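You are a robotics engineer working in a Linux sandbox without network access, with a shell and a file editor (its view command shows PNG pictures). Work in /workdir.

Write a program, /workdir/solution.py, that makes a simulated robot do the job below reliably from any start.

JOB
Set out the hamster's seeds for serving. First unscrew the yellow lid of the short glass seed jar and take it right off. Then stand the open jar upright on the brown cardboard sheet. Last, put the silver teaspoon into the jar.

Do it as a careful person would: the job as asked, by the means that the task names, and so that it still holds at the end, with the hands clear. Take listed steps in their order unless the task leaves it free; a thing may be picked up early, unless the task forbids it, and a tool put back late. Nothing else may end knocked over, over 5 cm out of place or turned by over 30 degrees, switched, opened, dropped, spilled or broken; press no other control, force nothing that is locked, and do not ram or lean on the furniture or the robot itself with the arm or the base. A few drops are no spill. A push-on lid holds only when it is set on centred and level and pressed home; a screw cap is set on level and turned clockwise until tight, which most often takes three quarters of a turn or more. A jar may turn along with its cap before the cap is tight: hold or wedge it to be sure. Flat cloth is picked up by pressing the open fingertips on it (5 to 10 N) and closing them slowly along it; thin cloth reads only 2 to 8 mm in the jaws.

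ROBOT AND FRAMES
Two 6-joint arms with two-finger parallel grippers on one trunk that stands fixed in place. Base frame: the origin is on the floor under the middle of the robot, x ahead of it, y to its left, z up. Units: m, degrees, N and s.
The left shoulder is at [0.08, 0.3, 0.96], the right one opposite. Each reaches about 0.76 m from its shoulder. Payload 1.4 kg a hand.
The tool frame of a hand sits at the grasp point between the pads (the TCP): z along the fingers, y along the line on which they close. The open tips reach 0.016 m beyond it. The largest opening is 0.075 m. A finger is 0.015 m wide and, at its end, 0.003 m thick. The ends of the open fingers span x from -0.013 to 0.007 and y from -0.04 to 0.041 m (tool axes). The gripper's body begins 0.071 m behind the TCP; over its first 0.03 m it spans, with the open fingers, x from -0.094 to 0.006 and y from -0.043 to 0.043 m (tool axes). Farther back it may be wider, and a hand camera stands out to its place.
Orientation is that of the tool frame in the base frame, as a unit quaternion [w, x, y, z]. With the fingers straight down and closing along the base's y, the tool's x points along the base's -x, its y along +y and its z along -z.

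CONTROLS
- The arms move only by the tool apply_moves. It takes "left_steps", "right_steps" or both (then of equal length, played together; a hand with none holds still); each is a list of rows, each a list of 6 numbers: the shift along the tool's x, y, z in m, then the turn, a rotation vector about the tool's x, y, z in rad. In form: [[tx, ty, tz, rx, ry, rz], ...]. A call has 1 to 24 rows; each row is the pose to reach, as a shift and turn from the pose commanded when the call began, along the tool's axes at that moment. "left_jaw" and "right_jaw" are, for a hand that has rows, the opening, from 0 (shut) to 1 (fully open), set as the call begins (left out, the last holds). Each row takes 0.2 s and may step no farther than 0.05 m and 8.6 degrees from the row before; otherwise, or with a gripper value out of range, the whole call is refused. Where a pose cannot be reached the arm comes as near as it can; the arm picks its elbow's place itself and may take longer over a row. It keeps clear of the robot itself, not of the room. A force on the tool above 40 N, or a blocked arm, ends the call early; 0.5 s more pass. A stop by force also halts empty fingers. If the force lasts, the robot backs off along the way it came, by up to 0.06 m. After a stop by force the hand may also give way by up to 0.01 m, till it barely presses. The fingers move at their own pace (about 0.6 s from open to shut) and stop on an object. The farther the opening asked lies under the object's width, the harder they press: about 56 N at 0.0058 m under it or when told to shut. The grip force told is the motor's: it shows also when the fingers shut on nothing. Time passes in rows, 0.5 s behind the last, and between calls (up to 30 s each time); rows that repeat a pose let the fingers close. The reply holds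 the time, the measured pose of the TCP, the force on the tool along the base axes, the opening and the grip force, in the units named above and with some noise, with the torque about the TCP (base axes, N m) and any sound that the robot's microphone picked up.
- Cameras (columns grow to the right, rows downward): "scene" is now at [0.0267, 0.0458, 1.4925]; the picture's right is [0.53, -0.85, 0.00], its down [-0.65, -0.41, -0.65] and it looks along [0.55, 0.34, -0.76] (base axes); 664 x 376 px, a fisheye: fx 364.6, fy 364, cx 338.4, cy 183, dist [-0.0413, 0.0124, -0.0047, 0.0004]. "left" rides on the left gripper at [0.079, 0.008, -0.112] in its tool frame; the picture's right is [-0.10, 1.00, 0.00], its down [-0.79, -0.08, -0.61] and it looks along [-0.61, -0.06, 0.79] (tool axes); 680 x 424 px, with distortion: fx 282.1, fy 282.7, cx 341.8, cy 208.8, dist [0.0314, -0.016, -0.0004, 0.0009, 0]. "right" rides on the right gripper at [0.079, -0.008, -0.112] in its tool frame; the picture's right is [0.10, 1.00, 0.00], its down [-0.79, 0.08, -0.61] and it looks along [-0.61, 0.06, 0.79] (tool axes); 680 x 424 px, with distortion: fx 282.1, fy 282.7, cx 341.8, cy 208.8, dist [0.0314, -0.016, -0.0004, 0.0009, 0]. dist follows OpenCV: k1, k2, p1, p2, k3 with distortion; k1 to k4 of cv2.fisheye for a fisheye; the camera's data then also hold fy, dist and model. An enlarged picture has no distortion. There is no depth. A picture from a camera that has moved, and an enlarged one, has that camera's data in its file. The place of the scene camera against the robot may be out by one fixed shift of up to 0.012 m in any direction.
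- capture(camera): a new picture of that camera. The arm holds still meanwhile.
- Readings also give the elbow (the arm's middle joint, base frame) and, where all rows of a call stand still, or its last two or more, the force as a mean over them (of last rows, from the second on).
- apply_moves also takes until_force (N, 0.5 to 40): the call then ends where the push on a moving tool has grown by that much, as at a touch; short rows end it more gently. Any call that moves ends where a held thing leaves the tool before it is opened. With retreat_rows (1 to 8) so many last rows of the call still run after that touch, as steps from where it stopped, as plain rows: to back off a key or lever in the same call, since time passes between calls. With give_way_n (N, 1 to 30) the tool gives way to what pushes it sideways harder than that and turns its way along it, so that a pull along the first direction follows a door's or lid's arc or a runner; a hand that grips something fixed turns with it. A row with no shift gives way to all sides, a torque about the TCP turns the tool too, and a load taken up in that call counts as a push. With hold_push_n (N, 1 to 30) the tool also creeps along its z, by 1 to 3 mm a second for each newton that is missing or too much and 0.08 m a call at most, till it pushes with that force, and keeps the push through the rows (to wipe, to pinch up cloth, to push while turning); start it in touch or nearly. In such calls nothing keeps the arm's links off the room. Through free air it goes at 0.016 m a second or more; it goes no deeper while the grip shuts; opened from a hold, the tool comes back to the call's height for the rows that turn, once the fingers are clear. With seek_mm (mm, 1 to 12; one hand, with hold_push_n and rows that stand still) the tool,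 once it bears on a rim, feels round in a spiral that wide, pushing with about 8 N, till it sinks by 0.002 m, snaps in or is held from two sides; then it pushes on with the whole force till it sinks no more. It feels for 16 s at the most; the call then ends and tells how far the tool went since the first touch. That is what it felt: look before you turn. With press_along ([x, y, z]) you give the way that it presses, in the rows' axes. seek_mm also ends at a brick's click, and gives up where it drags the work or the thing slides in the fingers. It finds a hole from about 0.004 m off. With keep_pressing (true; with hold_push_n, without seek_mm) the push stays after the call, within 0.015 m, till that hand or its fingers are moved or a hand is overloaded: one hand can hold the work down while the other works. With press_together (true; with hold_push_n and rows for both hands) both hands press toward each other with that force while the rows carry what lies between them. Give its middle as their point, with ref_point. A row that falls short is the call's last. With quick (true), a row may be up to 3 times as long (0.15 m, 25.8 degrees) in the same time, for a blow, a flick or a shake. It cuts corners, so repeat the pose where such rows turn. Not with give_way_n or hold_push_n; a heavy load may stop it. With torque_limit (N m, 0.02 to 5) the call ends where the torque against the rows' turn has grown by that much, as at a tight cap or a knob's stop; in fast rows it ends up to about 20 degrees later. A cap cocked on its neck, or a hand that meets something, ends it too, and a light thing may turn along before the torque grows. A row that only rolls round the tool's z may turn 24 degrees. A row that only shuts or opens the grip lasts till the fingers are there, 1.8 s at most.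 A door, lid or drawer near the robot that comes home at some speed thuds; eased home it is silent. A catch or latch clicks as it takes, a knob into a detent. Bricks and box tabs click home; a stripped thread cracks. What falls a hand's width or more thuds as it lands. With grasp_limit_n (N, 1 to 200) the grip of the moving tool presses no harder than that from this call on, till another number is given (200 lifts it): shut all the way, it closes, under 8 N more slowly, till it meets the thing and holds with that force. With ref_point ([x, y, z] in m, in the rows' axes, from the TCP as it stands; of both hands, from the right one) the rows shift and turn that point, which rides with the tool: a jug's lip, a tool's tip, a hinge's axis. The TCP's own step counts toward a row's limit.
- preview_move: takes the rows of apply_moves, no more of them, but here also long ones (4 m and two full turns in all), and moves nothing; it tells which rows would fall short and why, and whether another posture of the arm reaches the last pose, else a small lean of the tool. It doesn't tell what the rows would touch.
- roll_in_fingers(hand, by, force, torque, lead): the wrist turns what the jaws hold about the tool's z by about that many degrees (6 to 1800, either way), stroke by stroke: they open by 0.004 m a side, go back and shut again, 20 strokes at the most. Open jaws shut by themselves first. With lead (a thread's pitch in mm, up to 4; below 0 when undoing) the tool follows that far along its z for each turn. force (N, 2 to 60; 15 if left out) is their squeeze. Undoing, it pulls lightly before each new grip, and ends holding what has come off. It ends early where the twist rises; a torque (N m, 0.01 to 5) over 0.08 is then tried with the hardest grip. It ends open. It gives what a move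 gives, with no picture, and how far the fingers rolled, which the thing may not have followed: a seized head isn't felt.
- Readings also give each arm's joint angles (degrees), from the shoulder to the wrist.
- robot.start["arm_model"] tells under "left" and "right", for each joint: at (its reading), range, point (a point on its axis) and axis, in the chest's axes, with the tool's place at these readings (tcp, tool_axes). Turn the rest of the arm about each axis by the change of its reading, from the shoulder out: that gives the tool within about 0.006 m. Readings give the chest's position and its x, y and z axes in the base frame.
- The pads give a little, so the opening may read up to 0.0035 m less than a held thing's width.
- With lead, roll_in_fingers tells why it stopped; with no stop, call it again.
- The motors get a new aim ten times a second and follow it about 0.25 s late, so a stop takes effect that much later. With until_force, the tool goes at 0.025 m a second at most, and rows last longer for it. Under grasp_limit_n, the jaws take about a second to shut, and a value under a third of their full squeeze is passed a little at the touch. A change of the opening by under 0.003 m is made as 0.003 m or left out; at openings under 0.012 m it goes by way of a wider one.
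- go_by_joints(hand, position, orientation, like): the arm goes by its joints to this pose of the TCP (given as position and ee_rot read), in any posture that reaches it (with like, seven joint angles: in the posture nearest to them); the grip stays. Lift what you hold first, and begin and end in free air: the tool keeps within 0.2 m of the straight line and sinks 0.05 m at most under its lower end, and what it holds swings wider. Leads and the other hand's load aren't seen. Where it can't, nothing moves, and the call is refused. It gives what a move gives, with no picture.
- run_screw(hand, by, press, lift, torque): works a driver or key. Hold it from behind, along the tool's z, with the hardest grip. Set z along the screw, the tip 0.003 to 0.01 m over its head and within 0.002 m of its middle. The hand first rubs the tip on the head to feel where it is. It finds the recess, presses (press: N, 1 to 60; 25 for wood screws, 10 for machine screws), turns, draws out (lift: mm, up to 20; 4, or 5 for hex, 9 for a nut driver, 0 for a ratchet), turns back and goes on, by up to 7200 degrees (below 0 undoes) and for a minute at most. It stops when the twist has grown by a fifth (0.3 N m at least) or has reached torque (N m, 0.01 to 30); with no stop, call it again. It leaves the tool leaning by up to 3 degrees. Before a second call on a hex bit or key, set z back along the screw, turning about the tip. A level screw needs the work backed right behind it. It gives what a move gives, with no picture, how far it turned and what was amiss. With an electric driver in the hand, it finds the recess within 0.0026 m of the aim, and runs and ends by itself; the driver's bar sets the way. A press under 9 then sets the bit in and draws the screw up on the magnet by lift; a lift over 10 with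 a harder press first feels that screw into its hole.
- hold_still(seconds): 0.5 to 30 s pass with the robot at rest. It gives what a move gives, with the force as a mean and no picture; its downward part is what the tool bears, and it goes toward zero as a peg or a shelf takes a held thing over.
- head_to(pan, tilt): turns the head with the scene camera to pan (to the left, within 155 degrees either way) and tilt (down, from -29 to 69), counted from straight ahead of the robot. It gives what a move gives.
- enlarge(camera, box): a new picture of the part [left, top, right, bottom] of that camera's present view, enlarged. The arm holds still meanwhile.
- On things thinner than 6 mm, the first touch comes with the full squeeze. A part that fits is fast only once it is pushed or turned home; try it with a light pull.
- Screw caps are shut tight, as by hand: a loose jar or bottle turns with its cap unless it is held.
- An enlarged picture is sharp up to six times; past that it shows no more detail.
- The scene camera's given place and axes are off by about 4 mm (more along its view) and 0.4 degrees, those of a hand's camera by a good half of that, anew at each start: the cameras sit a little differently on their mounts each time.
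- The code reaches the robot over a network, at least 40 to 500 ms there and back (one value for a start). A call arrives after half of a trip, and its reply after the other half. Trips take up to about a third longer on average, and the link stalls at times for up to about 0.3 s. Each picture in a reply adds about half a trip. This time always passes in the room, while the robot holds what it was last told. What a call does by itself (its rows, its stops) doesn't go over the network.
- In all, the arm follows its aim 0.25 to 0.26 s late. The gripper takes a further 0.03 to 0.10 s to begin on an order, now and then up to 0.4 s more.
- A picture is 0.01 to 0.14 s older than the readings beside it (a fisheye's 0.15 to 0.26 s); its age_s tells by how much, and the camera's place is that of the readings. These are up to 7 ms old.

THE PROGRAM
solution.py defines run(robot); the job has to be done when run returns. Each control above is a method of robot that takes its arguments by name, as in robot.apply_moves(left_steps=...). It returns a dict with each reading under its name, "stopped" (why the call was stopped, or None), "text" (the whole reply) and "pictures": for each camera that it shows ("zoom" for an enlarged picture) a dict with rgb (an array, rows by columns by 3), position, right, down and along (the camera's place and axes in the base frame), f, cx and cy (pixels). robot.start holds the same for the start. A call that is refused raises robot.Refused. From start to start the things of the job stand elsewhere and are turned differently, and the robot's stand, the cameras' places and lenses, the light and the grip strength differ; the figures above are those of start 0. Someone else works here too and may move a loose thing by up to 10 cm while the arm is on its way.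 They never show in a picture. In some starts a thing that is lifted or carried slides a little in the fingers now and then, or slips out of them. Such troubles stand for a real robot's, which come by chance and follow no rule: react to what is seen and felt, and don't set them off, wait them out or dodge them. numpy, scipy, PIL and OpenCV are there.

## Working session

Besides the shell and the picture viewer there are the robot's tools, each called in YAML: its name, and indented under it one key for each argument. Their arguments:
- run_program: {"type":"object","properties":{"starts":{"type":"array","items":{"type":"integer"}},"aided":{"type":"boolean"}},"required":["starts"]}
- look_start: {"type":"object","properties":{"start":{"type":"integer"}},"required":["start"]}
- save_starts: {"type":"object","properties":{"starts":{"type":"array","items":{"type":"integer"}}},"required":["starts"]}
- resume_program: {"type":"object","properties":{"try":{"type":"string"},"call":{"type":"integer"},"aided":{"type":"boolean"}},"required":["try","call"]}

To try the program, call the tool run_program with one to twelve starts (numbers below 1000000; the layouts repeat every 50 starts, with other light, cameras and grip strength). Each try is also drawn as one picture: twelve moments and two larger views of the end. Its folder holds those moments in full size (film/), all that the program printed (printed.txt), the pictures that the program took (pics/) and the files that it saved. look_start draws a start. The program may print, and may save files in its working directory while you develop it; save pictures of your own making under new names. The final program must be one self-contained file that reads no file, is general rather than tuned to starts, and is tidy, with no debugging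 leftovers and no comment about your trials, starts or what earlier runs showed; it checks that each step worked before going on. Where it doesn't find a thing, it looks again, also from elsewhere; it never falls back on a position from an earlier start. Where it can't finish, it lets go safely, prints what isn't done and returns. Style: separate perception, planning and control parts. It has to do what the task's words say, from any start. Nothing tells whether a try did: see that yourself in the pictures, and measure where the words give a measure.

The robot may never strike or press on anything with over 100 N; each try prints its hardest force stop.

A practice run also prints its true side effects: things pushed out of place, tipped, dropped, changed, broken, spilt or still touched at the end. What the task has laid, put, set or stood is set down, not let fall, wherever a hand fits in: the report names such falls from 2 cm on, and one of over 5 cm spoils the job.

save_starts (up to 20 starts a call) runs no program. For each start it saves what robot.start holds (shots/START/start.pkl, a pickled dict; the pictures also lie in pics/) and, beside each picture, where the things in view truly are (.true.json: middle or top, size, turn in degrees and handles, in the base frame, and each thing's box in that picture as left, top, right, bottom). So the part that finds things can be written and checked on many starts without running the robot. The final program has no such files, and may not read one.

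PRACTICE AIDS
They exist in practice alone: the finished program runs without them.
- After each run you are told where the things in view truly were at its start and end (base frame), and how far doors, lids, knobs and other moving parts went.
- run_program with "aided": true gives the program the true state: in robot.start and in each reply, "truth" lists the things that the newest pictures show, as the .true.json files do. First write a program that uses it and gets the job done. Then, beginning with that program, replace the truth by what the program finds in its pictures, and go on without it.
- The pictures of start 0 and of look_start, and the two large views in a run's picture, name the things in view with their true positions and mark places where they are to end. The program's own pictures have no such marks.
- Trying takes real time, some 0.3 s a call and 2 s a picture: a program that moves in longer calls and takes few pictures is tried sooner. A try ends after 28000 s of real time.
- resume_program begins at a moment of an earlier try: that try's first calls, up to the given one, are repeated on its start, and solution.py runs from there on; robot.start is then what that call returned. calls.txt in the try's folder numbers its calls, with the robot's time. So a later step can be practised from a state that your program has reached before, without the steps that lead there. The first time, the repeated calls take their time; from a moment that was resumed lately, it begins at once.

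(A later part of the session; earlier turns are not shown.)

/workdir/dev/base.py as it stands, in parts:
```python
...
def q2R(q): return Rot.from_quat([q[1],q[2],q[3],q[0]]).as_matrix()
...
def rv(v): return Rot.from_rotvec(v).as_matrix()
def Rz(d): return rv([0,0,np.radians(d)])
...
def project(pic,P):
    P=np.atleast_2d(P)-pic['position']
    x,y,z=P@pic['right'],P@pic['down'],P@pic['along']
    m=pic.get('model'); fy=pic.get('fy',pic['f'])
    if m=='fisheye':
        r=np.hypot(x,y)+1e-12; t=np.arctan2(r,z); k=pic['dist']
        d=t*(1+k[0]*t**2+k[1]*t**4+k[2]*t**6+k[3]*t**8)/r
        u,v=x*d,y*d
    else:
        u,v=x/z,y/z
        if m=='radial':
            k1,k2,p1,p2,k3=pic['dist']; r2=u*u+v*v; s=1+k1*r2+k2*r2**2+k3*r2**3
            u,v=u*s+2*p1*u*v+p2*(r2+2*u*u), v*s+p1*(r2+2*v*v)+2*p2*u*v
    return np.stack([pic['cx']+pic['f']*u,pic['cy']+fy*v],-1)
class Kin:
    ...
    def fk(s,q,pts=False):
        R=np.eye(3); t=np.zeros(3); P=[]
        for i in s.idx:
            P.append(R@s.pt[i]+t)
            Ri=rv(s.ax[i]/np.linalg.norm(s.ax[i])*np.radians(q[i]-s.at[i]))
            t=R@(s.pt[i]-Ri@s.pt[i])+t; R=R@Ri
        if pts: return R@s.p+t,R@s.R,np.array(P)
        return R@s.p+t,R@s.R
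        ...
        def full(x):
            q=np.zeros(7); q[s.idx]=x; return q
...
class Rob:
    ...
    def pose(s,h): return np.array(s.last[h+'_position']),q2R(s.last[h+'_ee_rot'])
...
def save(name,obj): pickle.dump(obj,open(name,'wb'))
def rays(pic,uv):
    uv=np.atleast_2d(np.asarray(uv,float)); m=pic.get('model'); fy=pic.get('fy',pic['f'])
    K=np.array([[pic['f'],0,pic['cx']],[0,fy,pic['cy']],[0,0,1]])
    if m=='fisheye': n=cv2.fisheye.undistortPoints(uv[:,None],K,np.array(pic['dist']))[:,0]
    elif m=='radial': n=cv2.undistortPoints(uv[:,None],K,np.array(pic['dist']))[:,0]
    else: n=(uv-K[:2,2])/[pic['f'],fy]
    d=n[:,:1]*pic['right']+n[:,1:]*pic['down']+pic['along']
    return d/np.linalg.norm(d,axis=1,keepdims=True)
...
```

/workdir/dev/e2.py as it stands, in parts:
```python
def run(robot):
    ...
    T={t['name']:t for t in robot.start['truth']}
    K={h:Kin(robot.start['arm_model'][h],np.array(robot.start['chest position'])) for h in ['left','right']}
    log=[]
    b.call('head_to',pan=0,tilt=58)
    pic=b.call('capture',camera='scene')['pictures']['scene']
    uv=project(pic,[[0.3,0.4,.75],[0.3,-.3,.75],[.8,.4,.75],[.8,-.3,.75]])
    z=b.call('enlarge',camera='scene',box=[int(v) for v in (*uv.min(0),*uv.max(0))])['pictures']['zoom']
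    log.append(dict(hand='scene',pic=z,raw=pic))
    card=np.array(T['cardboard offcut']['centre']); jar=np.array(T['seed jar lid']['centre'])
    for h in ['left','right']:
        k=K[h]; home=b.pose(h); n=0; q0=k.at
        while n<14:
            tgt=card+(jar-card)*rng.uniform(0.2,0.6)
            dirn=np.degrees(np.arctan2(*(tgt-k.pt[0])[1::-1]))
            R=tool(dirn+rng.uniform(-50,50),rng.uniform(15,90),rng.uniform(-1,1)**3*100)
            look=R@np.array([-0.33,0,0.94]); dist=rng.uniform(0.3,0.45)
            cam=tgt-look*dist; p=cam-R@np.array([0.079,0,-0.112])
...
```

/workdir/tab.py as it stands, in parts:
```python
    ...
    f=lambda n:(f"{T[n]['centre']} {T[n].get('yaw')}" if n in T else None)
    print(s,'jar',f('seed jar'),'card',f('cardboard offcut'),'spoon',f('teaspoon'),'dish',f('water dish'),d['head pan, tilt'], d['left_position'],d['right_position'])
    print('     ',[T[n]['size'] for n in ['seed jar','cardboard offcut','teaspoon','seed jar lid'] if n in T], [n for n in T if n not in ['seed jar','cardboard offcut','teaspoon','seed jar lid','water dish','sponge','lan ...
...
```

View /tmp/a.png

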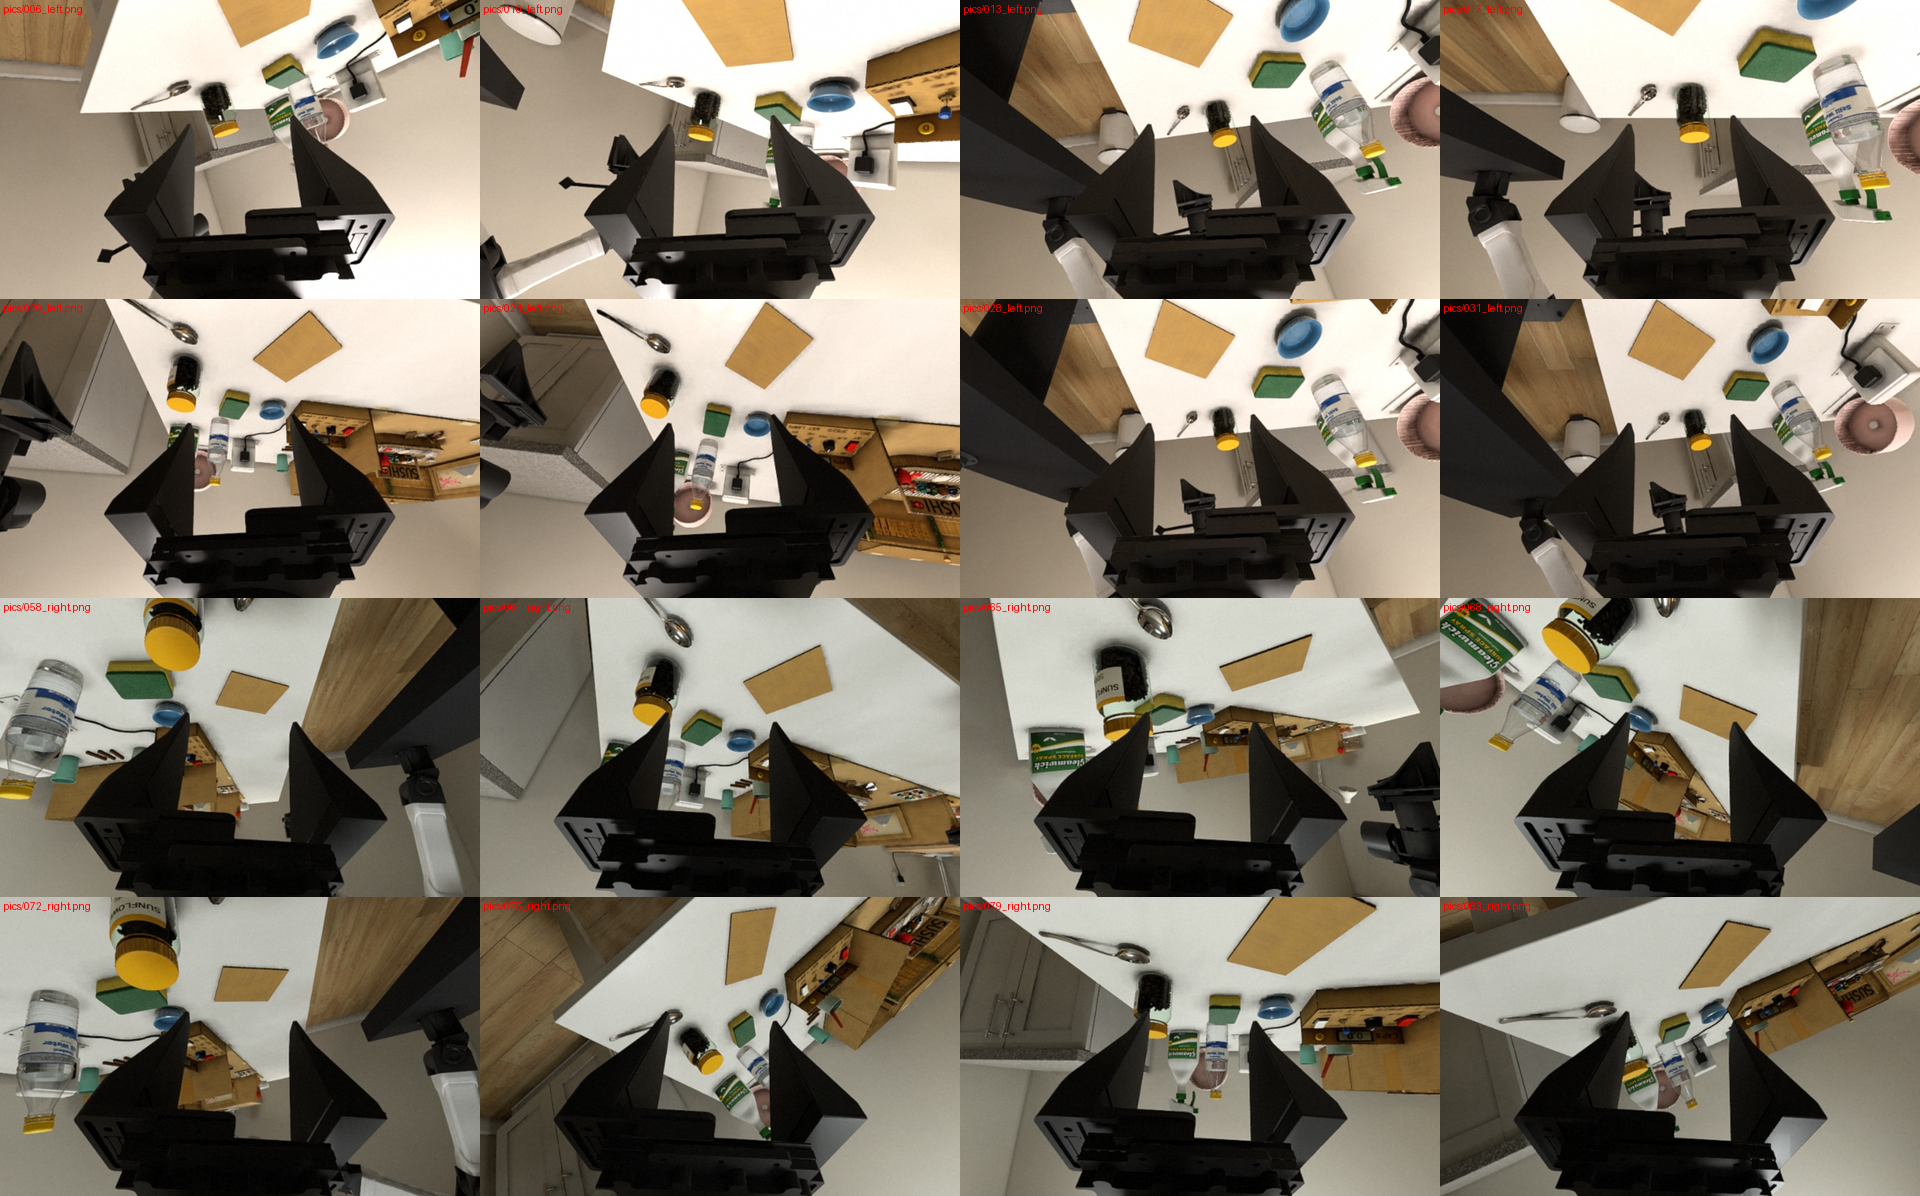

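```bash
cd /workdir; cat > dev/gt.py <<'E'
# ground-truth camera pose from known things (development only)
import sys; sys.path.insert(0,'/workdir/dev')
from base import *
def moved(pic,x):
    R=rv(x[3:]); o=dict(pic); o['position']=pic['position']+x[:3]
    for k in('right','down','along'): o[k]=R@pic[k]
    return o
def cyl(c,r,z0,z1,n=48):
    a=np.linspace(0,2*np.pi,n,endpoint=False); xy=np.array(c[:2])+r*np.stack([np.cos(a),np.sin(a)],1)
    return np.vstack([np.c_[xy,np.full(n,z0)],np.c_[xy,np.full(n,z1)]])
def cardpts(t,n=8):
    c=np.array([[1,1],[1,-1],[-1,-1],[-1,1],[1,1]])*np.array(t['size'][:2])/2
    P=np.vstack([np.linspace(c[i],c[i+1],n,endpoint=False) for i in range(4)])
    P=np.c_[P,np.zeros(len(P))]@Rz(t['yaw']).T+[*t['centre'][:2],0]
    return np.vstack([P+[0,0,.75],P+[0,0,.754]])
def hull_dist(uv,pts):
    H=cv2.convexHull(uv.astype(np.float32),returnPoints=False)[:,0]; A=uv[H]; B=np.roll(A,-1,0); e=B-A
    n=np.stack([e[:,1],-e[:,0]],1); n/=np.linalg.norm(n,axis=1,keepdims=True)+1e-12
    if ((A.mean(0)-A[0])@n[0])>0: n=-n
    return ((pts[:,None]-A)*n).sum(2).max(1)
def hull_samples(uv,step=3):
    H=cv2.convexHull(uv.astype(np.float32),returnPoints=False)[:,0]; A=uv[H]; A=np.vstack([A,A[:1]])
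    s=np.r_[0,np.cumsum(np.linalg.norm(np.diff(A,axis=0),axis=1))]; t=np.arange(0,s[-1],step)
    f=lambda t:np.stack([np.interp(t%s[-1],s,A[:,0]),np.interp(t%s[-1],s,A[:,1])],1)
    P=f(t); d=f(t+1)-f(t-1); n=np.stack([d[:,1],-d[:,0]],1); n/=np.linalg.norm(n,axis=1,keepdims=True)
    if ((P.mean(0)-P[0])@n[0])>0: n=-n
    return P,n
def edges(F,P,n,w,thr):
    t=np.arange(-w,w+.01,.25); Q=(P[:,None]+n[:,None]*t[None,:,None]).astype(np.float32)
    v=cv2.remap(F,Q[...,0],Q[...,1],cv2.INTER_LINEAR,borderValue=np.nan)
    g=-(v[:,8:]-v[:,:-8]); g=np.nan_to_num(g,nan=0); i=g.argmax(1)
    ok=(g.max(1)>thr)&(i>0)&(i<g.shape[1]-1)&np.isfinite(v).all(1)
    return (P+n*t[i+4][:,None])[ok]
def truepose(pic,T,edge,show=None):
    rgb=cv2.GaussianBlur(pic['rgb'].astype(np.float32),(0,0),0.7); r,g,b=rgb.transpose(2,0,1)
    yel=(r-b)/(r+b+30); blue=(b-r)/(r+b+30); bright=rgb.min(2)/np.percentile(rgb.min(2),92)
    dish=np.array(T['water dish']['centre']) if 'water dish' in T else None
    M=[(cyl(T['seed jar lid']['centre'],.028,.836,.851),yel,.15),(cardpts(T['cardboard offcut']),-bright,.12)]
    H,W=yel.shape
    def score(x):
        p=moved(pic,x); s=0
        for (P,_,_),m in zip(M,[yel>.55,(yel>.2)&(yel<.55)&(r>120)]):
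            pass
    # coarse: rotation search on overlap
    ms=[cv2.blur((yel>.55).astype(np.float32),(5,5)),cv2.blur(((yel>.15)&(yel<.55)&(r>130)).astype(np.float32),(5,5))]
    white=cv2.blur((bright>.7).astype(np.float32),(5,5))
    c=cardpts(T['cardboard offcut']); cc=c.mean(0); l=M[0][0][::4]; lc=l.mean(0)
    sets=[(ms[0],lc+(l-lc)*.7,1),(ms[1],cc+(c-cc)*.9,1),(white,cc+(c-cc)*1.15,1),(ms[0],lc+(l-lc)*1.5,-.5)]
    best=(-9,None); R0=np.array([pic['right'],pic['down'],pic['along']])
    for a in np.arange(-8,8.1,.7):
      for bb in np.arange(-8,8.1,.7):
        for cz in(-4,0,4):
            x=np.r_[0,0,0,np.radians([a,bb,cz])@R0]; p=moved(pic,x); s=0
            for m,P,w in sets:
                uv=np.round(project(p,P)).astype(int); ok=(uv>=0).all(1)&(uv[:,0]<W)&(uv[:,1]<H)
                s+=w*m[uv[ok,1],uv[ok,0]].sum()/len(P)
            if s>best[0]: best=(s,x)
    x=best[1]
    lines=[np.linspace([edge[0],edge[1],.75],[edge[0],edge[1]+.8,.75],80),np.linspace([edge[0],edge[1],.75],[edge[0]+.4,edge[1],.75],40)]
    for w in(10,7,4,3,2.5):
        p=moved(pic,x); E=[]; L=[]
        for P,F,thr in M:
            E.append(edges(F,*hull_samples(project(p,P)),w,thr))
        for Ln,out in zip(lines,([-1,0,0],[0,-1,0])):
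            d=Ln-p['position']; ok=(d@p['along'])>0.55*np.linalg.norm(d,axis=1); Q=Ln[ok]
            if len(Q)<3: L.append(np.zeros((0,2))); continue
            u=project(p,Q); tt=project(p,Q+(Ln[1]-Ln[0])*.01)-u; n=np.stack([tt[:,1],-tt[:,0]],1); n/=np.linalg.norm(n,axis=1,keepdims=True)
            n*=np.sign(((project(p,Q+np.array(out)*.001)-u)*n).sum(1))[:,None]
            L.append(edges(bright,u,n,w*1.5,.2))
        def res(x):
            p=moved(pic,x); o=[hull_dist(project(p,P),e) for (P,_,_),e in zip(M,E) if len(e)]
            for Ln,e in zip(lines,L):
                if len(e):
                    n=np.cross(Ln[0]-p['position'],Ln[-1]-Ln[0]); o.append(rays(p,e)@n/np.linalg.norm(n)*pic['f'])
            return np.concatenate(o+[x[:3]/.02,x[3:]/.2])
        s=least_squares(res,x,loss='cauchy',f_scale=max(.5,w/6),x_scale=[.001]*3+[.004]*3,diff_step=None); x=s.x
    J=s.jac; cov=np.linalg.inv(J.T@J)
    if show is not None:
        im=pic['rgb'].copy(); p=moved(pic,x)
        for P,_,_ in M:
            for u in hull_samples(project(p,P))[0]: cv2.circle(im,tuple(int(round(v)) for v in u),0,(255,0,0))
        for e in L:
            for u in e: cv2.circle(im,tuple(int(round(v)) for v in u),1,(0,0,255))
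        cv2.imwrite(show,im[...,::-1])
    return x,cov,np.mean(np.abs(s.fun)<.8),[len(e) for e in E+L]
E
cat > /tmp/t.py <<'E'
import sys; sys.path.insert(0,'dev')
from gt import *
out={}
for s,edge in [(14,(.32,-.2)),(7,(.32,-.2)),(27,(.32,-.25))]:
    D=pickle.load(open(f'runs/005_start{s}/log.pkl','rb'))
    for i,e in enumerate(D['log']):
        x,cov,inl,n=truepose(e['pic'],D['truth'],edge,f'/tmp/g{s}_{i:02d}.png'); e['x']=x; e['cov']=cov; e['inl']=inl; e['n']=n
        if e['hand']=='scene': print(s,'scene',x[:3]*1000,np.degrees(x[3:]),inl,n); continue
        R=q2R(e['rot']); tip=e['pic']['position']+x[:3]+rv(x[3:])@(np.array(e['p'])-e['pic']['position'])-e['p']
        if s==14: print(e['hand'][0],np.round(e['q']),'tip',np.round(tip*1000,1),'rot w',np.round(np.degrees(x[3:]),1),'tool',np.round(np.degrees(R.T@x[3:]),1),round(inl,2),n)
    out[s]=D
save('/tmp/gt.pkl',out)
E
time python3 /tmp/t.py
```

```text
14 scene [-1.1895 -1.0846  8.0131] [-0.627   0.2829 -0.278 ] 0.9531914893617022 [44, 127, 58, 0]
l [ 38. -12.   0. 145.  -3.  96. -13.] tip [-3.1  2.2  0.5] rot w [ 0.5 -0.3  2.1] tool [-1.9  0.6 -0.9] 0.95 [29, 67, 24, 29]
l [  4.  11.   0. 114.  32.  51. -35.] tip [-2.1  1.7  2.1] rot w [1.6 1.  1.4] tool [-1.4  1.5 -1.3] 0.97 [16, 98, 24, 32]
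l [ 11.  17.   0.  83.  64.  66. -72.] tip [1.1 1.6 5.2] rot w [2.1 0.8 1.5] tool [ 0.   2.4 -1.4] 0.99 [22, 99, 32, 27]
l [ 16.  31.   0.  77.  55.  59. -59.] tip [-0.1  2.9  4.1] rot w [2.5 0.7 1.4] tool [-0.6  2.6 -1.2] 0.96 [27, 54, 27, 32]
l [ 57.  13.   0.  84.  66. 116.  67.] tip [ 1.2 -3.7 -6.2] rot w [ 1.6 -2.2  2.1] tool [-1.9 -2.7 -1. ] 0.89 [10, 110, 1, 30]
l [34. 14.  0. 74. 73. 91. 38.] tip [-1.6 -7.  -1.9] rot w [ 2.7 -1.3  2.2] tool [-3.1 -1.8 -1.1] 0.96 [8, 121, 0, 33]
l [  5.  25.   0.  67.  81.  64. -82.] tip [ 1.4 -0.   6.3] rot w [2.3 0.9 1. ] tool [ 0.3  2.4 -1.1] 0.98 [20, 120, 32, 27]
l [  8.   5.   0.  90.  67.  69. -71.] tip [-1.3  0.4  6.6] rot w [2.1 0.5 1.7] tool [-0.5  2.4 -1.3] 0.98 [20, 115, 33, 26]
l [  6.  10.   0. 115.  26.  53.  47.] tip [-2.3  0.6  0.9] rot w [1.2 0.9 1.8] tool [-1.4 -1.2 -1.5] 0.96 [33, 147, 5, 3]
l [  9.  15.   0.  82.  68.  66. -57.] tip [-0.3  0.9  5.6] rot w [2.2 0.6 1.6] tool [-0.9  2.3 -1.3] 0.98 [20, 99, 33, 32]
l [ 14. -18.   0. 142.  17.  71. -25.] tip [-5.   3.   1.6] rot w [0.9 0.  2.5] tool [-2.2  0.7 -1.4] 0.97 [27, 127, 31, 30]
l [ 43.  26.   0.  69.  70. 104.  45.] tip [ 7.3 -4.3  5.2] rot w [1.5 0.2 2.6] tool [-2.3  0.1 -2. ] 0.87 [31, 112, 0, 16]
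l [ 29.  35.   0.  59.  70.  83. -23.] tip [ 3.7 -1.   4.6] rot w [2.  0.8 1.7] tool [-1.   2.1 -1.4] 0.87 [30, 67, 21, 21]
l [ 27.  -2.   0. 141. -10.  76. -44.] tip [-3.4  3.4  1.9] rot w [0.8 0.6 1.7] tool [-0.7  1.6 -0.9] 0.94 [31, 65, 31, 31]
r [ 20.  36.   0.  58.  74.  65. -58.] tip [-3.6 -7.1 -1.9] rot w [-0.6  4.7 -2.3] tool [-2.9  1.3  4.2] 0.95 [56, 89, 36, 0]
r [42. 16.  0. 88. 51. 99. 17.] tip [  1.9 -10.8  -8.2] rot w [-1.5  4.  -2.1] tool [0.7 4.3 1.9] 0.95 [35, 116, 29, 0]
r [ 24.   5.   0. 128.   1.  73.  -2.] tip [  0.5  -7.8 -11.5] rot w [ 0.2  5.2 -1.1] tool [-1.   3.7  3.7] 0.98 [31, 113, 32, 0]
r [ 48.   6.   0. 117.  20. 104. -23.] tip [  1.5 -12.8 -14. ] rot w [-1.3  3.5 -1.6] tool [-1.9  3.3  1.4] 0.86 [67, 92, 35, 0]
r [ 18.  31.   0.  73.  62.  58. -49.] tip [-3.2 -8.1 -0.9] rot w [-0.5  4.9 -2.3] tool [-2.4  1.5  4.6] 0.96 [44, 93, 47, 0]
r [ 41. -17.   0. 127.  30.  88.  74.] tip [  9.2 -14.5 -22.6] rot w [-0.1  4.2 -1.1] tool [2.6 2.1 2.7] 0.92 [6, 102, 25, 27]
r [ 60.  28.   0.  88.  46. 129.  69.] tip [ 11.9 -19.8 -14.4] rot w [-1.2  2.6 -1.3] tool [ 2.3  2.2 -0.1] 0.92 [21, 127, 0, 29]
r [ 54.  -3.   0. 140.  -4. 108.  58.] tip [ 10.7 -13.2 -19.8] rot w [-1.3  3.6 -0.2] tool [2.3 3.  0.6] 0.89 [17, 117, 18, 24]
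r [ 29.  34.   0.  73.  56.  67. -97.] tip [ -2.9 -11.7  -8.4] rot w [-1.2  5.  -2.1] tool [-3.5 -1.1  4.2] 1.0 [32, 113, 71, 0]
r [ 50.  36.   0.  69.  58. 111.  50.] tip [  5.8 -15.3 -11.8] rot w [-1.6  3.2 -2.4] tool [2.7 3.1 1.3] 0.97 [16, 150, 0, 0]
r [ 39.  34.   0.  62.  68.  97. -46.] tip [-0.5 -9.6 -8.7] rot w [-1.5  4.1 -2.2] tool [-3.7  2.5  2. ] 0.95 [60, 79, 20, 0]
r [ 37.   7.   0. 107.  33.  86.  -7.] tip [-0.4 -9.7 -9.1] rot w [-1.3  4.5 -1.6] tool [-1.1  4.1  2.6] 0.96 [40, 100, 40, 0]
r [ 15.  33.   0.  81.  48.  53. -31.] tip [-1.7 -8.4 -2.7] rot w [ 0.1  5.3 -2.2] tool [-1.9  1.7  5.1] 0.97 [55, 103, 42, 0]
r [ 36.  13.   0.  95.  44.  86. -21.] tip [-0.9 -8.9 -8. ] rot w [-1.3  4.5 -1.8] tool [-2.   3.7  2.6] 0.96 [51, 99, 56, 0]
7 scene [ -9.6173 -18.8631 -28.7125] [ 1.6796 -1.8011  0.5975] 0.8127659574468085 [17, 114, 59, 39]
27 scene [ -5.9496 -19.586  -25.1402] [ 1.7868 -2.0422  1.097 ] 0.7920353982300885 [10, 107, 64, 39]
real	0m44.719s
user	0m42.135s
sys	0m0.572s
```

```bash
cd /workdir; cat > /tmp/t2.py <<'E'
import sys; sys.path.insert(0,'dev')
from gt import *
out=pickle.load(open('/tmp/gt.pkl','rb'))
def axes(k,q):
    R=np.eye(3); A=[]
    for i in k.idx:
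        A.append(R@k.ax[i]); R=R@rv(k.ax[i]/np.linalg.norm(k.ax[i])*np.radians(q[i]-k.at[i]))
    return np.array(A)
def grav(k,q):
    p,R,P=k.fk(q,True); A=axes(k,q)
    ms=[(1.3,(P[1]+P[2])/2,1),(1.0,(P[2]+P[3])/2,2),(.45,P[4],3),(.4,P[5],4),(.6,p+R@[-.035,0,-.09],5)]
    return np.array([sum(A[j]@np.cross(c-P[j],[0,0,-9.8*m]) for m,c,l in ms if l>=j) for j in range(6)])
for s,D in out.items():
  for h in['left','right']:
    k=Kin(D['start']['arm_model'][h],np.array(D['start']['chest position']))
    L=[e for e in D['log'] if e['hand']==h and e['inl']>.85 and e['n'][1]>50 and e['n'][0]>14]
    for e in L:
        q=np.array(e['q']); p,R,P=k.fk(q,True); A=axes(k,q); c=e['pic']['position']
        e['J']=np.vstack([np.cross(A,c-P).T,A.T]); e['tau']=grav(k,q); e['R']=R; e['dq']=(q-e['want'][2])[k.idx]; e['fkerr']=np.linalg.norm(p-e['p'])
    for name in['off','off+sag','off+sag+lash']:
        rows=[];rhs=[];raw=[]
        for e in L:
            J=e['J']; Mn=np.zeros((6,6)); Mn[:3,:3]=e['R']; Mn[3:,3:]=e['R']
            B=np.hstack([J*np.radians(3),Mn*([.002]*3+[.004]*3),J*e['tau']*np.radians([.3,.3,.3,1,1,1])*('sag' in name),J*np.tanh(e['tau']/.05)*np.radians(.5)*('lash' in name),np.eye(6)[:,:3]*.002])
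            C=e['cov']*4+np.diag([.0005]*3+[.001]*3)**2; Wt=np.linalg.cholesky(np.linalg.inv(C)).T
            rows.append(Wt@B); rhs.append(Wt@e['x']); raw.append((B,e['x']))
        A=np.vstack(rows+[np.eye(rows[0].shape[1])]); y=np.concatenate(rhs+[np.zeros(rows[0].shape[1])])
        z=np.linalg.lstsq(A,y,rcond=None)[0]; r=np.array([x-B@z for B,x in raw])
        print(s,h,name,len(L),'chi',round(np.sqrt(np.mean((A@z-y)**2)),2),'pos',np.round(np.median(abs(r[:,:3]),0)*1000,1),'rot',np.round(np.degrees(np.median(abs(r[:,3:]),0)),2),'off',np.round(z[:6]*3,1),'sag',np.round(z[12:18]*[.3,.3,.3,1,1,1],2),'lash',np.round(z[18:24]*.5,2),'mount',np.round(z[6:12],1))
    print('   fkerr',max(e['fkerr'] for e in L), 'tau',L[0]['tau'])
E
python3 /tmp/t2.py
```

```text
14 left off 12 chi 0.96 pos [1.5 1.7 2.9] rot [0.39 0.26 0.12] off [ 0.1  0.2  0.8 -0.6  1.6  1.3] sag [-0.  0. -0. -0. -0.  0.] lash [ 0. -0. -0.  0. -0.  0.] mount [-0.5  0.  -2.3 -0.5  1.2 -0. ]
14 left off+sag 12 chi 0.86 pos [1.5 1.3 2.5] rot [0.3  0.27 0.12] off [ 0.2 -1.4  0.5 -0.6  1.7  1.3] sag [-0.    0.11  0.05  0.9   0.52 -0.44] lash [-0.  0. -0. -0.  0. -0.] mount [-0.4  0.5 -1.6  0.1  1.1 -0.2]
14 left off+sag+lash 12 chi 0.83 pos [1.8 1.2 2.5] rot [0.27 0.32 0.15] off [ 0.2 -1.4  0.4 -0.6  1.7  1.4] sag [ 0.    0.12  0.07  0.93  0.34 -0.09] lash [ 0.   -0.04  0.01 -0.02  0.07 -0.42] mount [-0.6  0.3 -1.6 -0.   1.1 -0.1]
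   fkerr 0.000665599652483337 tau [ 0.      3.8863  5.5259  1.3238 -0.051   0.0131]
14 right off 13 chi 1.57 pos [2.7 1.5 1.6] rot [0.2  0.54 0.18] off [-1.   0.2  0.1  3.7 -1.5  1.6] sag [-0.  0.  0.  0.  0.  0.] lash [-0.  0.  0. -0. -0.  0.] mount [-2.7 -0.5 -0.1 -0.4  2.4  0.2]
14 right off+sag 13 chi 1.5 pos [2.8 1.6 1.6] rot [0.25 0.5  0.14] off [-1.2 -0.7  0.8  3.6 -1.6  1.5] sag [-0.    0.04 -0.03  0.29  1.3  -0.65] lash [-0. -0.  0. -0.  0. -0.] mount [-2.4 -0.6  1.1 -0.7  1.8  0.2]
14 right off+sag+lash 13 chi 1.48 pos [2.6 1.5 1.9] rot [0.24 0.49 0.19] off [-1.2 -0.6  1.   3.5 -1.6  1.5] sag [-0.    0.03 -0.07  0.33  1.25 -0.09] lash [-0.   -0.02  0.03  0.1   0.03 -0.46] mount [-2.5 -0.5  1.2 -0.6  1.9  0.2]
   fkerr 0.000881236875769353 tau [ 0.      9.9032  5.2348  0.4941  0.2036 -0.002 ]
7 left off 14 chi 1.13 pos [1.2 1.3 2.2] rot [0.35 0.35 0.16] off [-0.9  0.8 -0.2  2.3 -1.   0.2] sag [ 0. -0. -0.  0. -0.  0.] lash [-0. -0. -0.  0.  0. -0.] mount [-1.6 -0.8  0.1 -2.6  1.9  0.2]
7 left off+sag 14 chi 1.09 pos [1.1 1.2 2.1] rot [0.31 0.28 0.15] off [-0.9  0.5 -2.1  2.3 -1.   0.2] sag [ 0.    0.03  0.38 -0.14  0.4   0.22] lash [ 0. -0. -0.  0. -0.  0.] mount [-1.5 -0.5  0.5 -2.4  1.7  0.1]
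7 left off+sag+lash 14 chi 1.06 pos [1.  1.3 2.1] rot [0.33 0.26 0.15] off [-1.   0.5 -1.6  2.2 -1.   0.1] sag [-0.    0.04  0.3   0.04 -0.21  0.05] lash [-0.    0.01 -0.04  0.06  0.18  0.2 ] mount [-1.4 -0.4  0.7 -2.3  1.5  0.1]
   fkerr 0.0005318410709437916 tau [ 0.      1.7875  5.8086  1.3189 -0.0627  0.013 ]
7 right off 13 chi 1.38 pos [1.2 1.2 2.3] rot [0.44 0.56 0.22] off [-1.2  0.6  0.4 -0.4 -2.4 -0.6] sag [ 0. -0.  0.  0.  0.  0.] lash [ 0.  0.  0.  0.  0. -0.] mount [-1.2 -0.3 -0.2 -0.9  1.4  0.1]
7 right off+sag 13 chi 1.35 pos [1.3 1.3 2.3] rot [0.48 0.55 0.2 ] off [-1.3 -0.6  0.2 -0.5 -2.5 -0.6] sag [0.   0.07 0.05 0.53 0.69 0.  ] lash [ 0.  0.  0. -0. -0.  0.] mount [-1.1 -0.3  0.5 -0.9  1.3  0.1]
7 right off+sag+lash 13 chi 1.35 pos [1.3 1.3 2.3] rot [0.47 0.54 0.2 ] off [-1.3 -0.6  0.2 -0.5 -2.5 -0.6] sag [0.   0.07 0.05 0.54 0.55 0.01] lash [-0.   -0.02  0.01 -0.01  0.03 -0.  ] mount [-1.1 -0.3  0.5 -0.9  1.4  0.1]
   fkerr 0.000601316964763308 tau [ 0.      3.8293  5.3463  1.3521 -0.0689 -0.0231]
27 left off 9 chi 1.08 pos [2.4 1.5 1.7] rot [0.47 0.47 0.09] off [ 0.1 -0.  -0.3 -2.8 -1.5 -0.8] sag [-0.  0.  0. -0.  0. -0.] lash [-0.  0.  0.  0.  0.  0.] mount [-1.7  0.1 -0.9 -1.1  1.1 -0. ]
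27 left off+sag 9 chi 0.84 pos [1.3 1.7 1.5] rot [0.38 0.21 0.1 ] off [ 0.  -3.6  0.5 -3.4 -1.6 -0.9] sag [-0.    0.24  0.14  0.96  1.3  -0.  ] lash [-0. -0.  0.  0. -0. -0.] mount [-1.5  0.1 -0.4 -0.6  1.2 -0. ]
27 left off+sag+lash 9 chi 0.75 pos [0.7 1.6 1.1] rot [0.33 0.19 0.11] off [-0.  -3.9  1.1 -3.3 -1.7 -0.9] sag [0.   0.24 0.11 0.9  0.55 0.01] lash [-0.   -0.11  0.03 -0.09  0.37  0.01] mount [-1.6  0.3 -0.2 -0.5  0.8 -0.1]
   fkerr 0.0006287926149588371 tau [ 0.      7.6946  5.3249  0.7807  0.3033 -0.013 ]
27 right off 11 chi 0.98 pos [2.  1.2 1.5] rot [0.33 0.22 0.22] off [-0.4 -0.2  0.7 -1.6 -1.1  0.4] sag [ 0. -0.  0. -0. -0. -0.] lash [ 0.  0. -0.  0. -0. -0.] mount [-0.9  0.5 -0.6 -0.3  1.4 -0.1]
27 right off+sag 11 chi 0.92 pos [2.5 1.5 1. ] rot [0.29 0.27 0.23] off [-0.4 -1.4  1.  -1.6 -1.1  0.4] sag [ 0.    0.09 -0.04  0.58  0.36 -0.6 ] lash [-0. -0. -0.  0. -0.  0.] mount [-0.8  0.5 -0.4 -0.4  1.1 -0.1]
27 right off+sag+lash 11 chi 0.87 pos [2.4 1.5 1. ] rot [0.26 0.25 0.2 ] off [-0.4 -1.3  1.2 -1.5 -1.1  0.4] sag [ 0.    0.08 -0.05  0.42  0.71 -0.12] lash [ 0.   -0.04  0.03 -0.04 -0.07 -0.62] mount [-0.9  0.6 -0.6 -0.3  1.3 -0.1]
   fkerr 0.0006000502733181155 tau [ 0.      9.8986  5.2301  0.4828  0.2055 -0.0023]
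```

```bash
cd /workdir; mkdir -p src; cat > src/a_geometry.py <<'E'
"""Open the seed jar, stand it on the cardboard sheet and put the teaspoon into it."""
import itertools
from collections import namedtuple

import cv2
import numpy as np
from scipy import ndimage
from scipy.spatial.transform import Rotation, Slerp

# Sizes of the things of the job (m); heights count from the surface they stand on.
JAR_RADIUS, JAR_HEIGHT = 0.033, 0.098
LID_RADIUS, LID_BOTTOM, LID_TOP = 0.028, 0.086, 0.101
SHEET_SIZE, SHEET_THICKNESS = np.array([0.132, 0.106]), 0.004
SPOON_LENGTH = 0.14
USUAL_TABLE_HEIGHT = 0.75
JAW_SPAN = 0.075
HANDS = ("left", "right")
UP = np.array([0.0, 0.0, 1.0])


class Trouble(Exception):
    """A step could not be done."""


# ======================================================================= geometry

Pose = namedtuple("Pose", "p R")


def turn(vector):
    return cv2.Rodrigues(np.asarray(vector, float))[0]


def turn_vector(matrix):
    return Rotation.from_matrix(matrix).as_rotvec()


def about(axis, degrees):
    return turn(np.eye(3)["xyz".index(axis)] * np.radians(degrees))


def unit(v):
    return v / (np.linalg.norm(v, axis=-1, keepdims=True) + 1e-12)


def level(heading):
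    """Horizontal unit vector(s) for a heading in degrees."""
    a = np.radians(heading)
    return np.stack([np.cos(a), np.sin(a), 0 * a], -1)


def heading_of(v):
    return float(np.degrees(np.arctan2(v[1], v[0])))


def at(xy, z):
    return np.array([xy[0], xy[1], z])


def tool_axes(heading, pitch, roll=0.0):
    """Fingers along `heading`, `pitch` degrees below level; at no roll the camera is underneath."""
    return about("z", heading) @ about("y", 90 + pitch) @ about("z", roll)


def shifted(pose, shift):
    return Pose(pose.p + shift, pose.R)


def backed(pose, distance):
    return shifted(pose, -distance * pose.R[:, 2])


def gap(a, b):
    """Distance (m) and angle (degrees) between two poses."""
    return np.linalg.norm(a.p - b.p), np.degrees(np.linalg.norm(turn_vector(a.R.T @ b.R)))


def straight(a, b, step=0.02, degrees=6.0):
    """Poses along the straight way from a (left out) to b."""
    distance, angle = gap(a, b)
    count = int(max(1, np.ceil(distance / step), np.ceil(angle / degrees)))
    parts = np.arange(1, count + 1) / count
    turns = Slerp([0, 1], Rotation.from_matrix([a.R, b.R]))(parts).as_matrix()
    return [Pose(a.p + (b.p - a.p) * s, R) for s, R in zip(parts, turns)]


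class Lens:
    """The inner geometry of a picture's camera."""

    def __init__(self, picture):
        self.model = picture.get("model")
        self.dist = np.asarray(picture.get("dist", np.zeros(5)), float)
        self.focal = np.array([picture["f"], picture.get("fy", picture["f"])])
        self.centre = np.array([picture["cx"], picture["cy"]])

    def pixels(self, local):
        x, y, z = np.moveaxis(local, -1, 0)
        if self.model == "fisheye":
            r = np.hypot(x, y) + 1e-12
            t = np.arctan2(r, z)
            scale = t * np.polyval([*self.dist[::-1], 1], t * t) / r
            return np.stack([x * scale, y * scale], -1) * self.focal + self.centre
        k1, k2, p1, p2, k3 = self.dist
        u, v = x / np.maximum(z, 1e-3), y / np.maximum(z, 1e-3)
        r2 = np.minimum(u * u + v * v, 2.5)
        scale = 1 + k1 * r2 + k2 * r2 ** 2 + k3 * r2 ** 3
        return np.stack([u * scale + 2 * p1 * u * v + p2 * (r2 + 2 * u * u),
                         v * scale + p1 * (r2 + 2 * v * v) + 2 * p2 * u * v], -1) * self.focal + self.centre


class Camera(namedtuple("Camera", "p R lens")):
    """A lens at a place; the columns of R are the picture's right, down and along."""

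    def project(self, points):
        return self.lens.pixels((np.asarray(points) - self.p) @ self.R)


class Kinematics:
    """One arm: base yaw, three pitch joints, wrist yaw and wrist roll (angles in degrees)."""

    MASSES = np.array([1.3, 1.0, 0.45, 0.4, 0.6])
    FINGERS_DOWN = np.array([0.0, 0.0, 90.0, 90.0, 90.0, 0.0])

    def __init__(self, model, chest):
        axes = np.array(model["axis"])
        self.real = np.linalg.norm(axes, axis=1) > 0.5
        self.limits = np.array(model["range"])[self.real]
        self.zero = np.array(model["at"])[self.real]
        self.points, self.axes = np.array(model["point"])[self.real] + chest, unit(axes[self.real])
        self.tool = Pose(np.array(model["tcp"]) + chest,
                         Rotation.from_matrix(np.array(model["tool_axes"]).T).as_matrix())
        self.tool, self.points, self.axes = self.chain(self.FINGERS_DOWN)
        self.zero = self.FINGERS_DOWN
        self.base = self.points[0]

    def chain(self, q):
        """The tool's pose, and each joint's place and axis."""
        R, t, points, axes = np.eye(3), np.zeros(3), [], []
        for point, axis, angle in zip(self.points, self.axes, np.radians(q - self.zero)):
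            points.append(R @ point + t)
            axes.append(R @ axis)
            step = turn(axis * angle)
            R, t = R @ step, R @ (point - step @ point) + t
        return Pose(R @ self.tool.p + t, R @ self.tool.R), np.array(points), np.array(axes)

    def forward(self, q):
        return self.chain(q)[0]

    def weight_torques(self, q):
        tool, points, axes = self.chain(q)
        centres = np.array([points[1:3].mean(0), points[2:4].mean(0), points[4], points[5],
                            (points[5] + tool.p) / 2])
        weights = -9.8 * self.MASSES[:, None] * UP
        return np.array([axes[j] @ np.cross(centres - points[j], weights)[max(j - 1, 0):].sum(0)
                         for j in range(6)])

    def inverse(self, pose):
        """Joint angles for a pose, and the degrees they leave to the nearest limit (below 0: unreachable)."""
        wrist0 = at(self.points[5], self.points[4][2])
        spin = pose.R @ self.tool.R.T
        wrist = pose.p + spin @ (wrist0 - self.tool.p) - self.base
        yaw = heading_of(wrist)
        pitch, swing, roll = Rotation.from_matrix(about("z", -yaw) @ spin).as_euler("YXZ", degrees=True)
        target = (about("z", -yaw) @ wrist + about("y", pitch) @ (self.points[3] - wrist0)
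                  + self.base - self.points[1])
        upper, fore = (complex(v[2], v[0]) for v in np.diff(self.points[1:4], axis=0))
        target = complex(target[2], target[0])
        cosine = (abs(target) ** 2 - abs(upper) ** 2 - abs(fore) ** 2) / (2 * abs(upper) * abs(fore))
        bend = np.arccos(np.clip(cosine, -1, 1))
        elbow = bend - np.angle(fore / upper)
        shoulder, elbow = np.degrees([np.angle(target / (upper + fore * np.exp(1j * elbow))), elbow])
        signs = np.sign([self.axes[0, 2], 1, 1, 1, self.axes[4, 0], self.axes[5, 2]])
        change = np.array([yaw, shoulder, elbow, (pitch + 270) % 360 - 270 - shoulder - elbow, swing, roll])
        q = self.zero + signs * change
        slack = min((q - self.limits[:, 0]).min(), (self.limits[:, 1] - q).min())
        return q, min(slack, np.degrees(bend) - 8, 900 * (1 - cosine) - 1)
E
cat > /tmp/t.py <<'E'
import pickle,time
exec(open('src/a_geometry.py').read())
d=pickle.load(open('shots/3/start.pkl','rb'))
rng=np.random.default_rng(0)
print(tool_axes(0,90).round(3), tool_axes(0,0).round(3))
for h in HANDS:
    k=Kinematics(d['arm_model'][h],np.array(d['chest position'])); E=[]
    t=time.time()
    for i in range(300):
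        q=np.array([rng.uniform(-60,60),rng.uniform(0,70),rng.uniform(30,120),rng.uniform(-85,85),rng.uniform(10,170),rng.uniform(-115,115)])
        P=k.forward(q); q2,s=k.inverse(P); E.append([*gap(P,k.forward(q2)),abs(q2-q).max()])
    print(np.percentile(E,[50,95,100],axis=0),time.time()-t,k.points.round(4),k.tool, k.weight_torques(k.zero))
E
python3 /tmp/t.py
```

```text
[[-1.  0.  0.]
 [ 0.  1.  0.]
 [-0.  0. -1.]] [[ 0.  0.  1.]
 [ 0.  1.  0.]
 [-1.  0.  0.]]
[[6.70383904e-05 5.59840017e-03 1.41572921e-02]
 [8.79689893e-05 8.94155338e-03 5.66722566e-02]
 [9.74069540e-05 9.51610427e-03 1.06043572e-01]] 0.10509586334228516 [[0.0599 0.3    0.9191]
 [0.0799 0.2999 0.96  ]
 [0.0799 0.3    1.224 ]
 [0.3249 0.2999 1.284 ]
 [0.3644 0.3    1.21  ]
 [0.3249 0.2999 1.1747]] Pose(p=array([0.28085605, 0.29994851, 1.04375197]), R=array([[-9.99999998e-01, -1.67407207e-05,  6.56071587e-05],
       [-1.67448018e-05,  9.99999998e-01, -6.22053389e-05],
       [-6.56061172e-05, -6.22064373e-05, -9.99999996e-01]])) [ 0.00000000e+00  4.72626145e+00  4.72656614e+00  4.43612108e-02
  7.80328830e-04 -9.47974407e-06]
[[5.18959466e-05 1.16701650e-02 1.78470982e-02]
 [8.41521272e-05 1.72794156e-02 5.50970449e-02]
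 [9.35893604e-05 1.84693763e-02 8.91058085e-02]] 0.10295367240905762 [[ 0.0599 -0.3     0.9191]
 [ 0.0799 -0.2999  0.96  ]
 [ 0.0799 -0.3     1.224 ]
 [ 0.3249 -0.3     1.284 ]
 [ 0.3644 -0.3     1.21  ]
 [ 0.3249 -0.3     1.1747]] Pose(p=array([ 0.28097198, -0.30004052,  1.04367681]), R=array([[-9.99999989e-01,  5.83975523e-05,  1.35481576e-04],
       [ 5.83911343e-05,  9.99999997e-01, -4.73751695e-05],
       [-1.35484343e-04, -4.73672580e-05, -9.99999990e-01]])) [0.00000000e+00 4.72617340e+00 4.72749639e+00 4.54852138e-02
 4.59533177e-04 6.40057257e-06]
```

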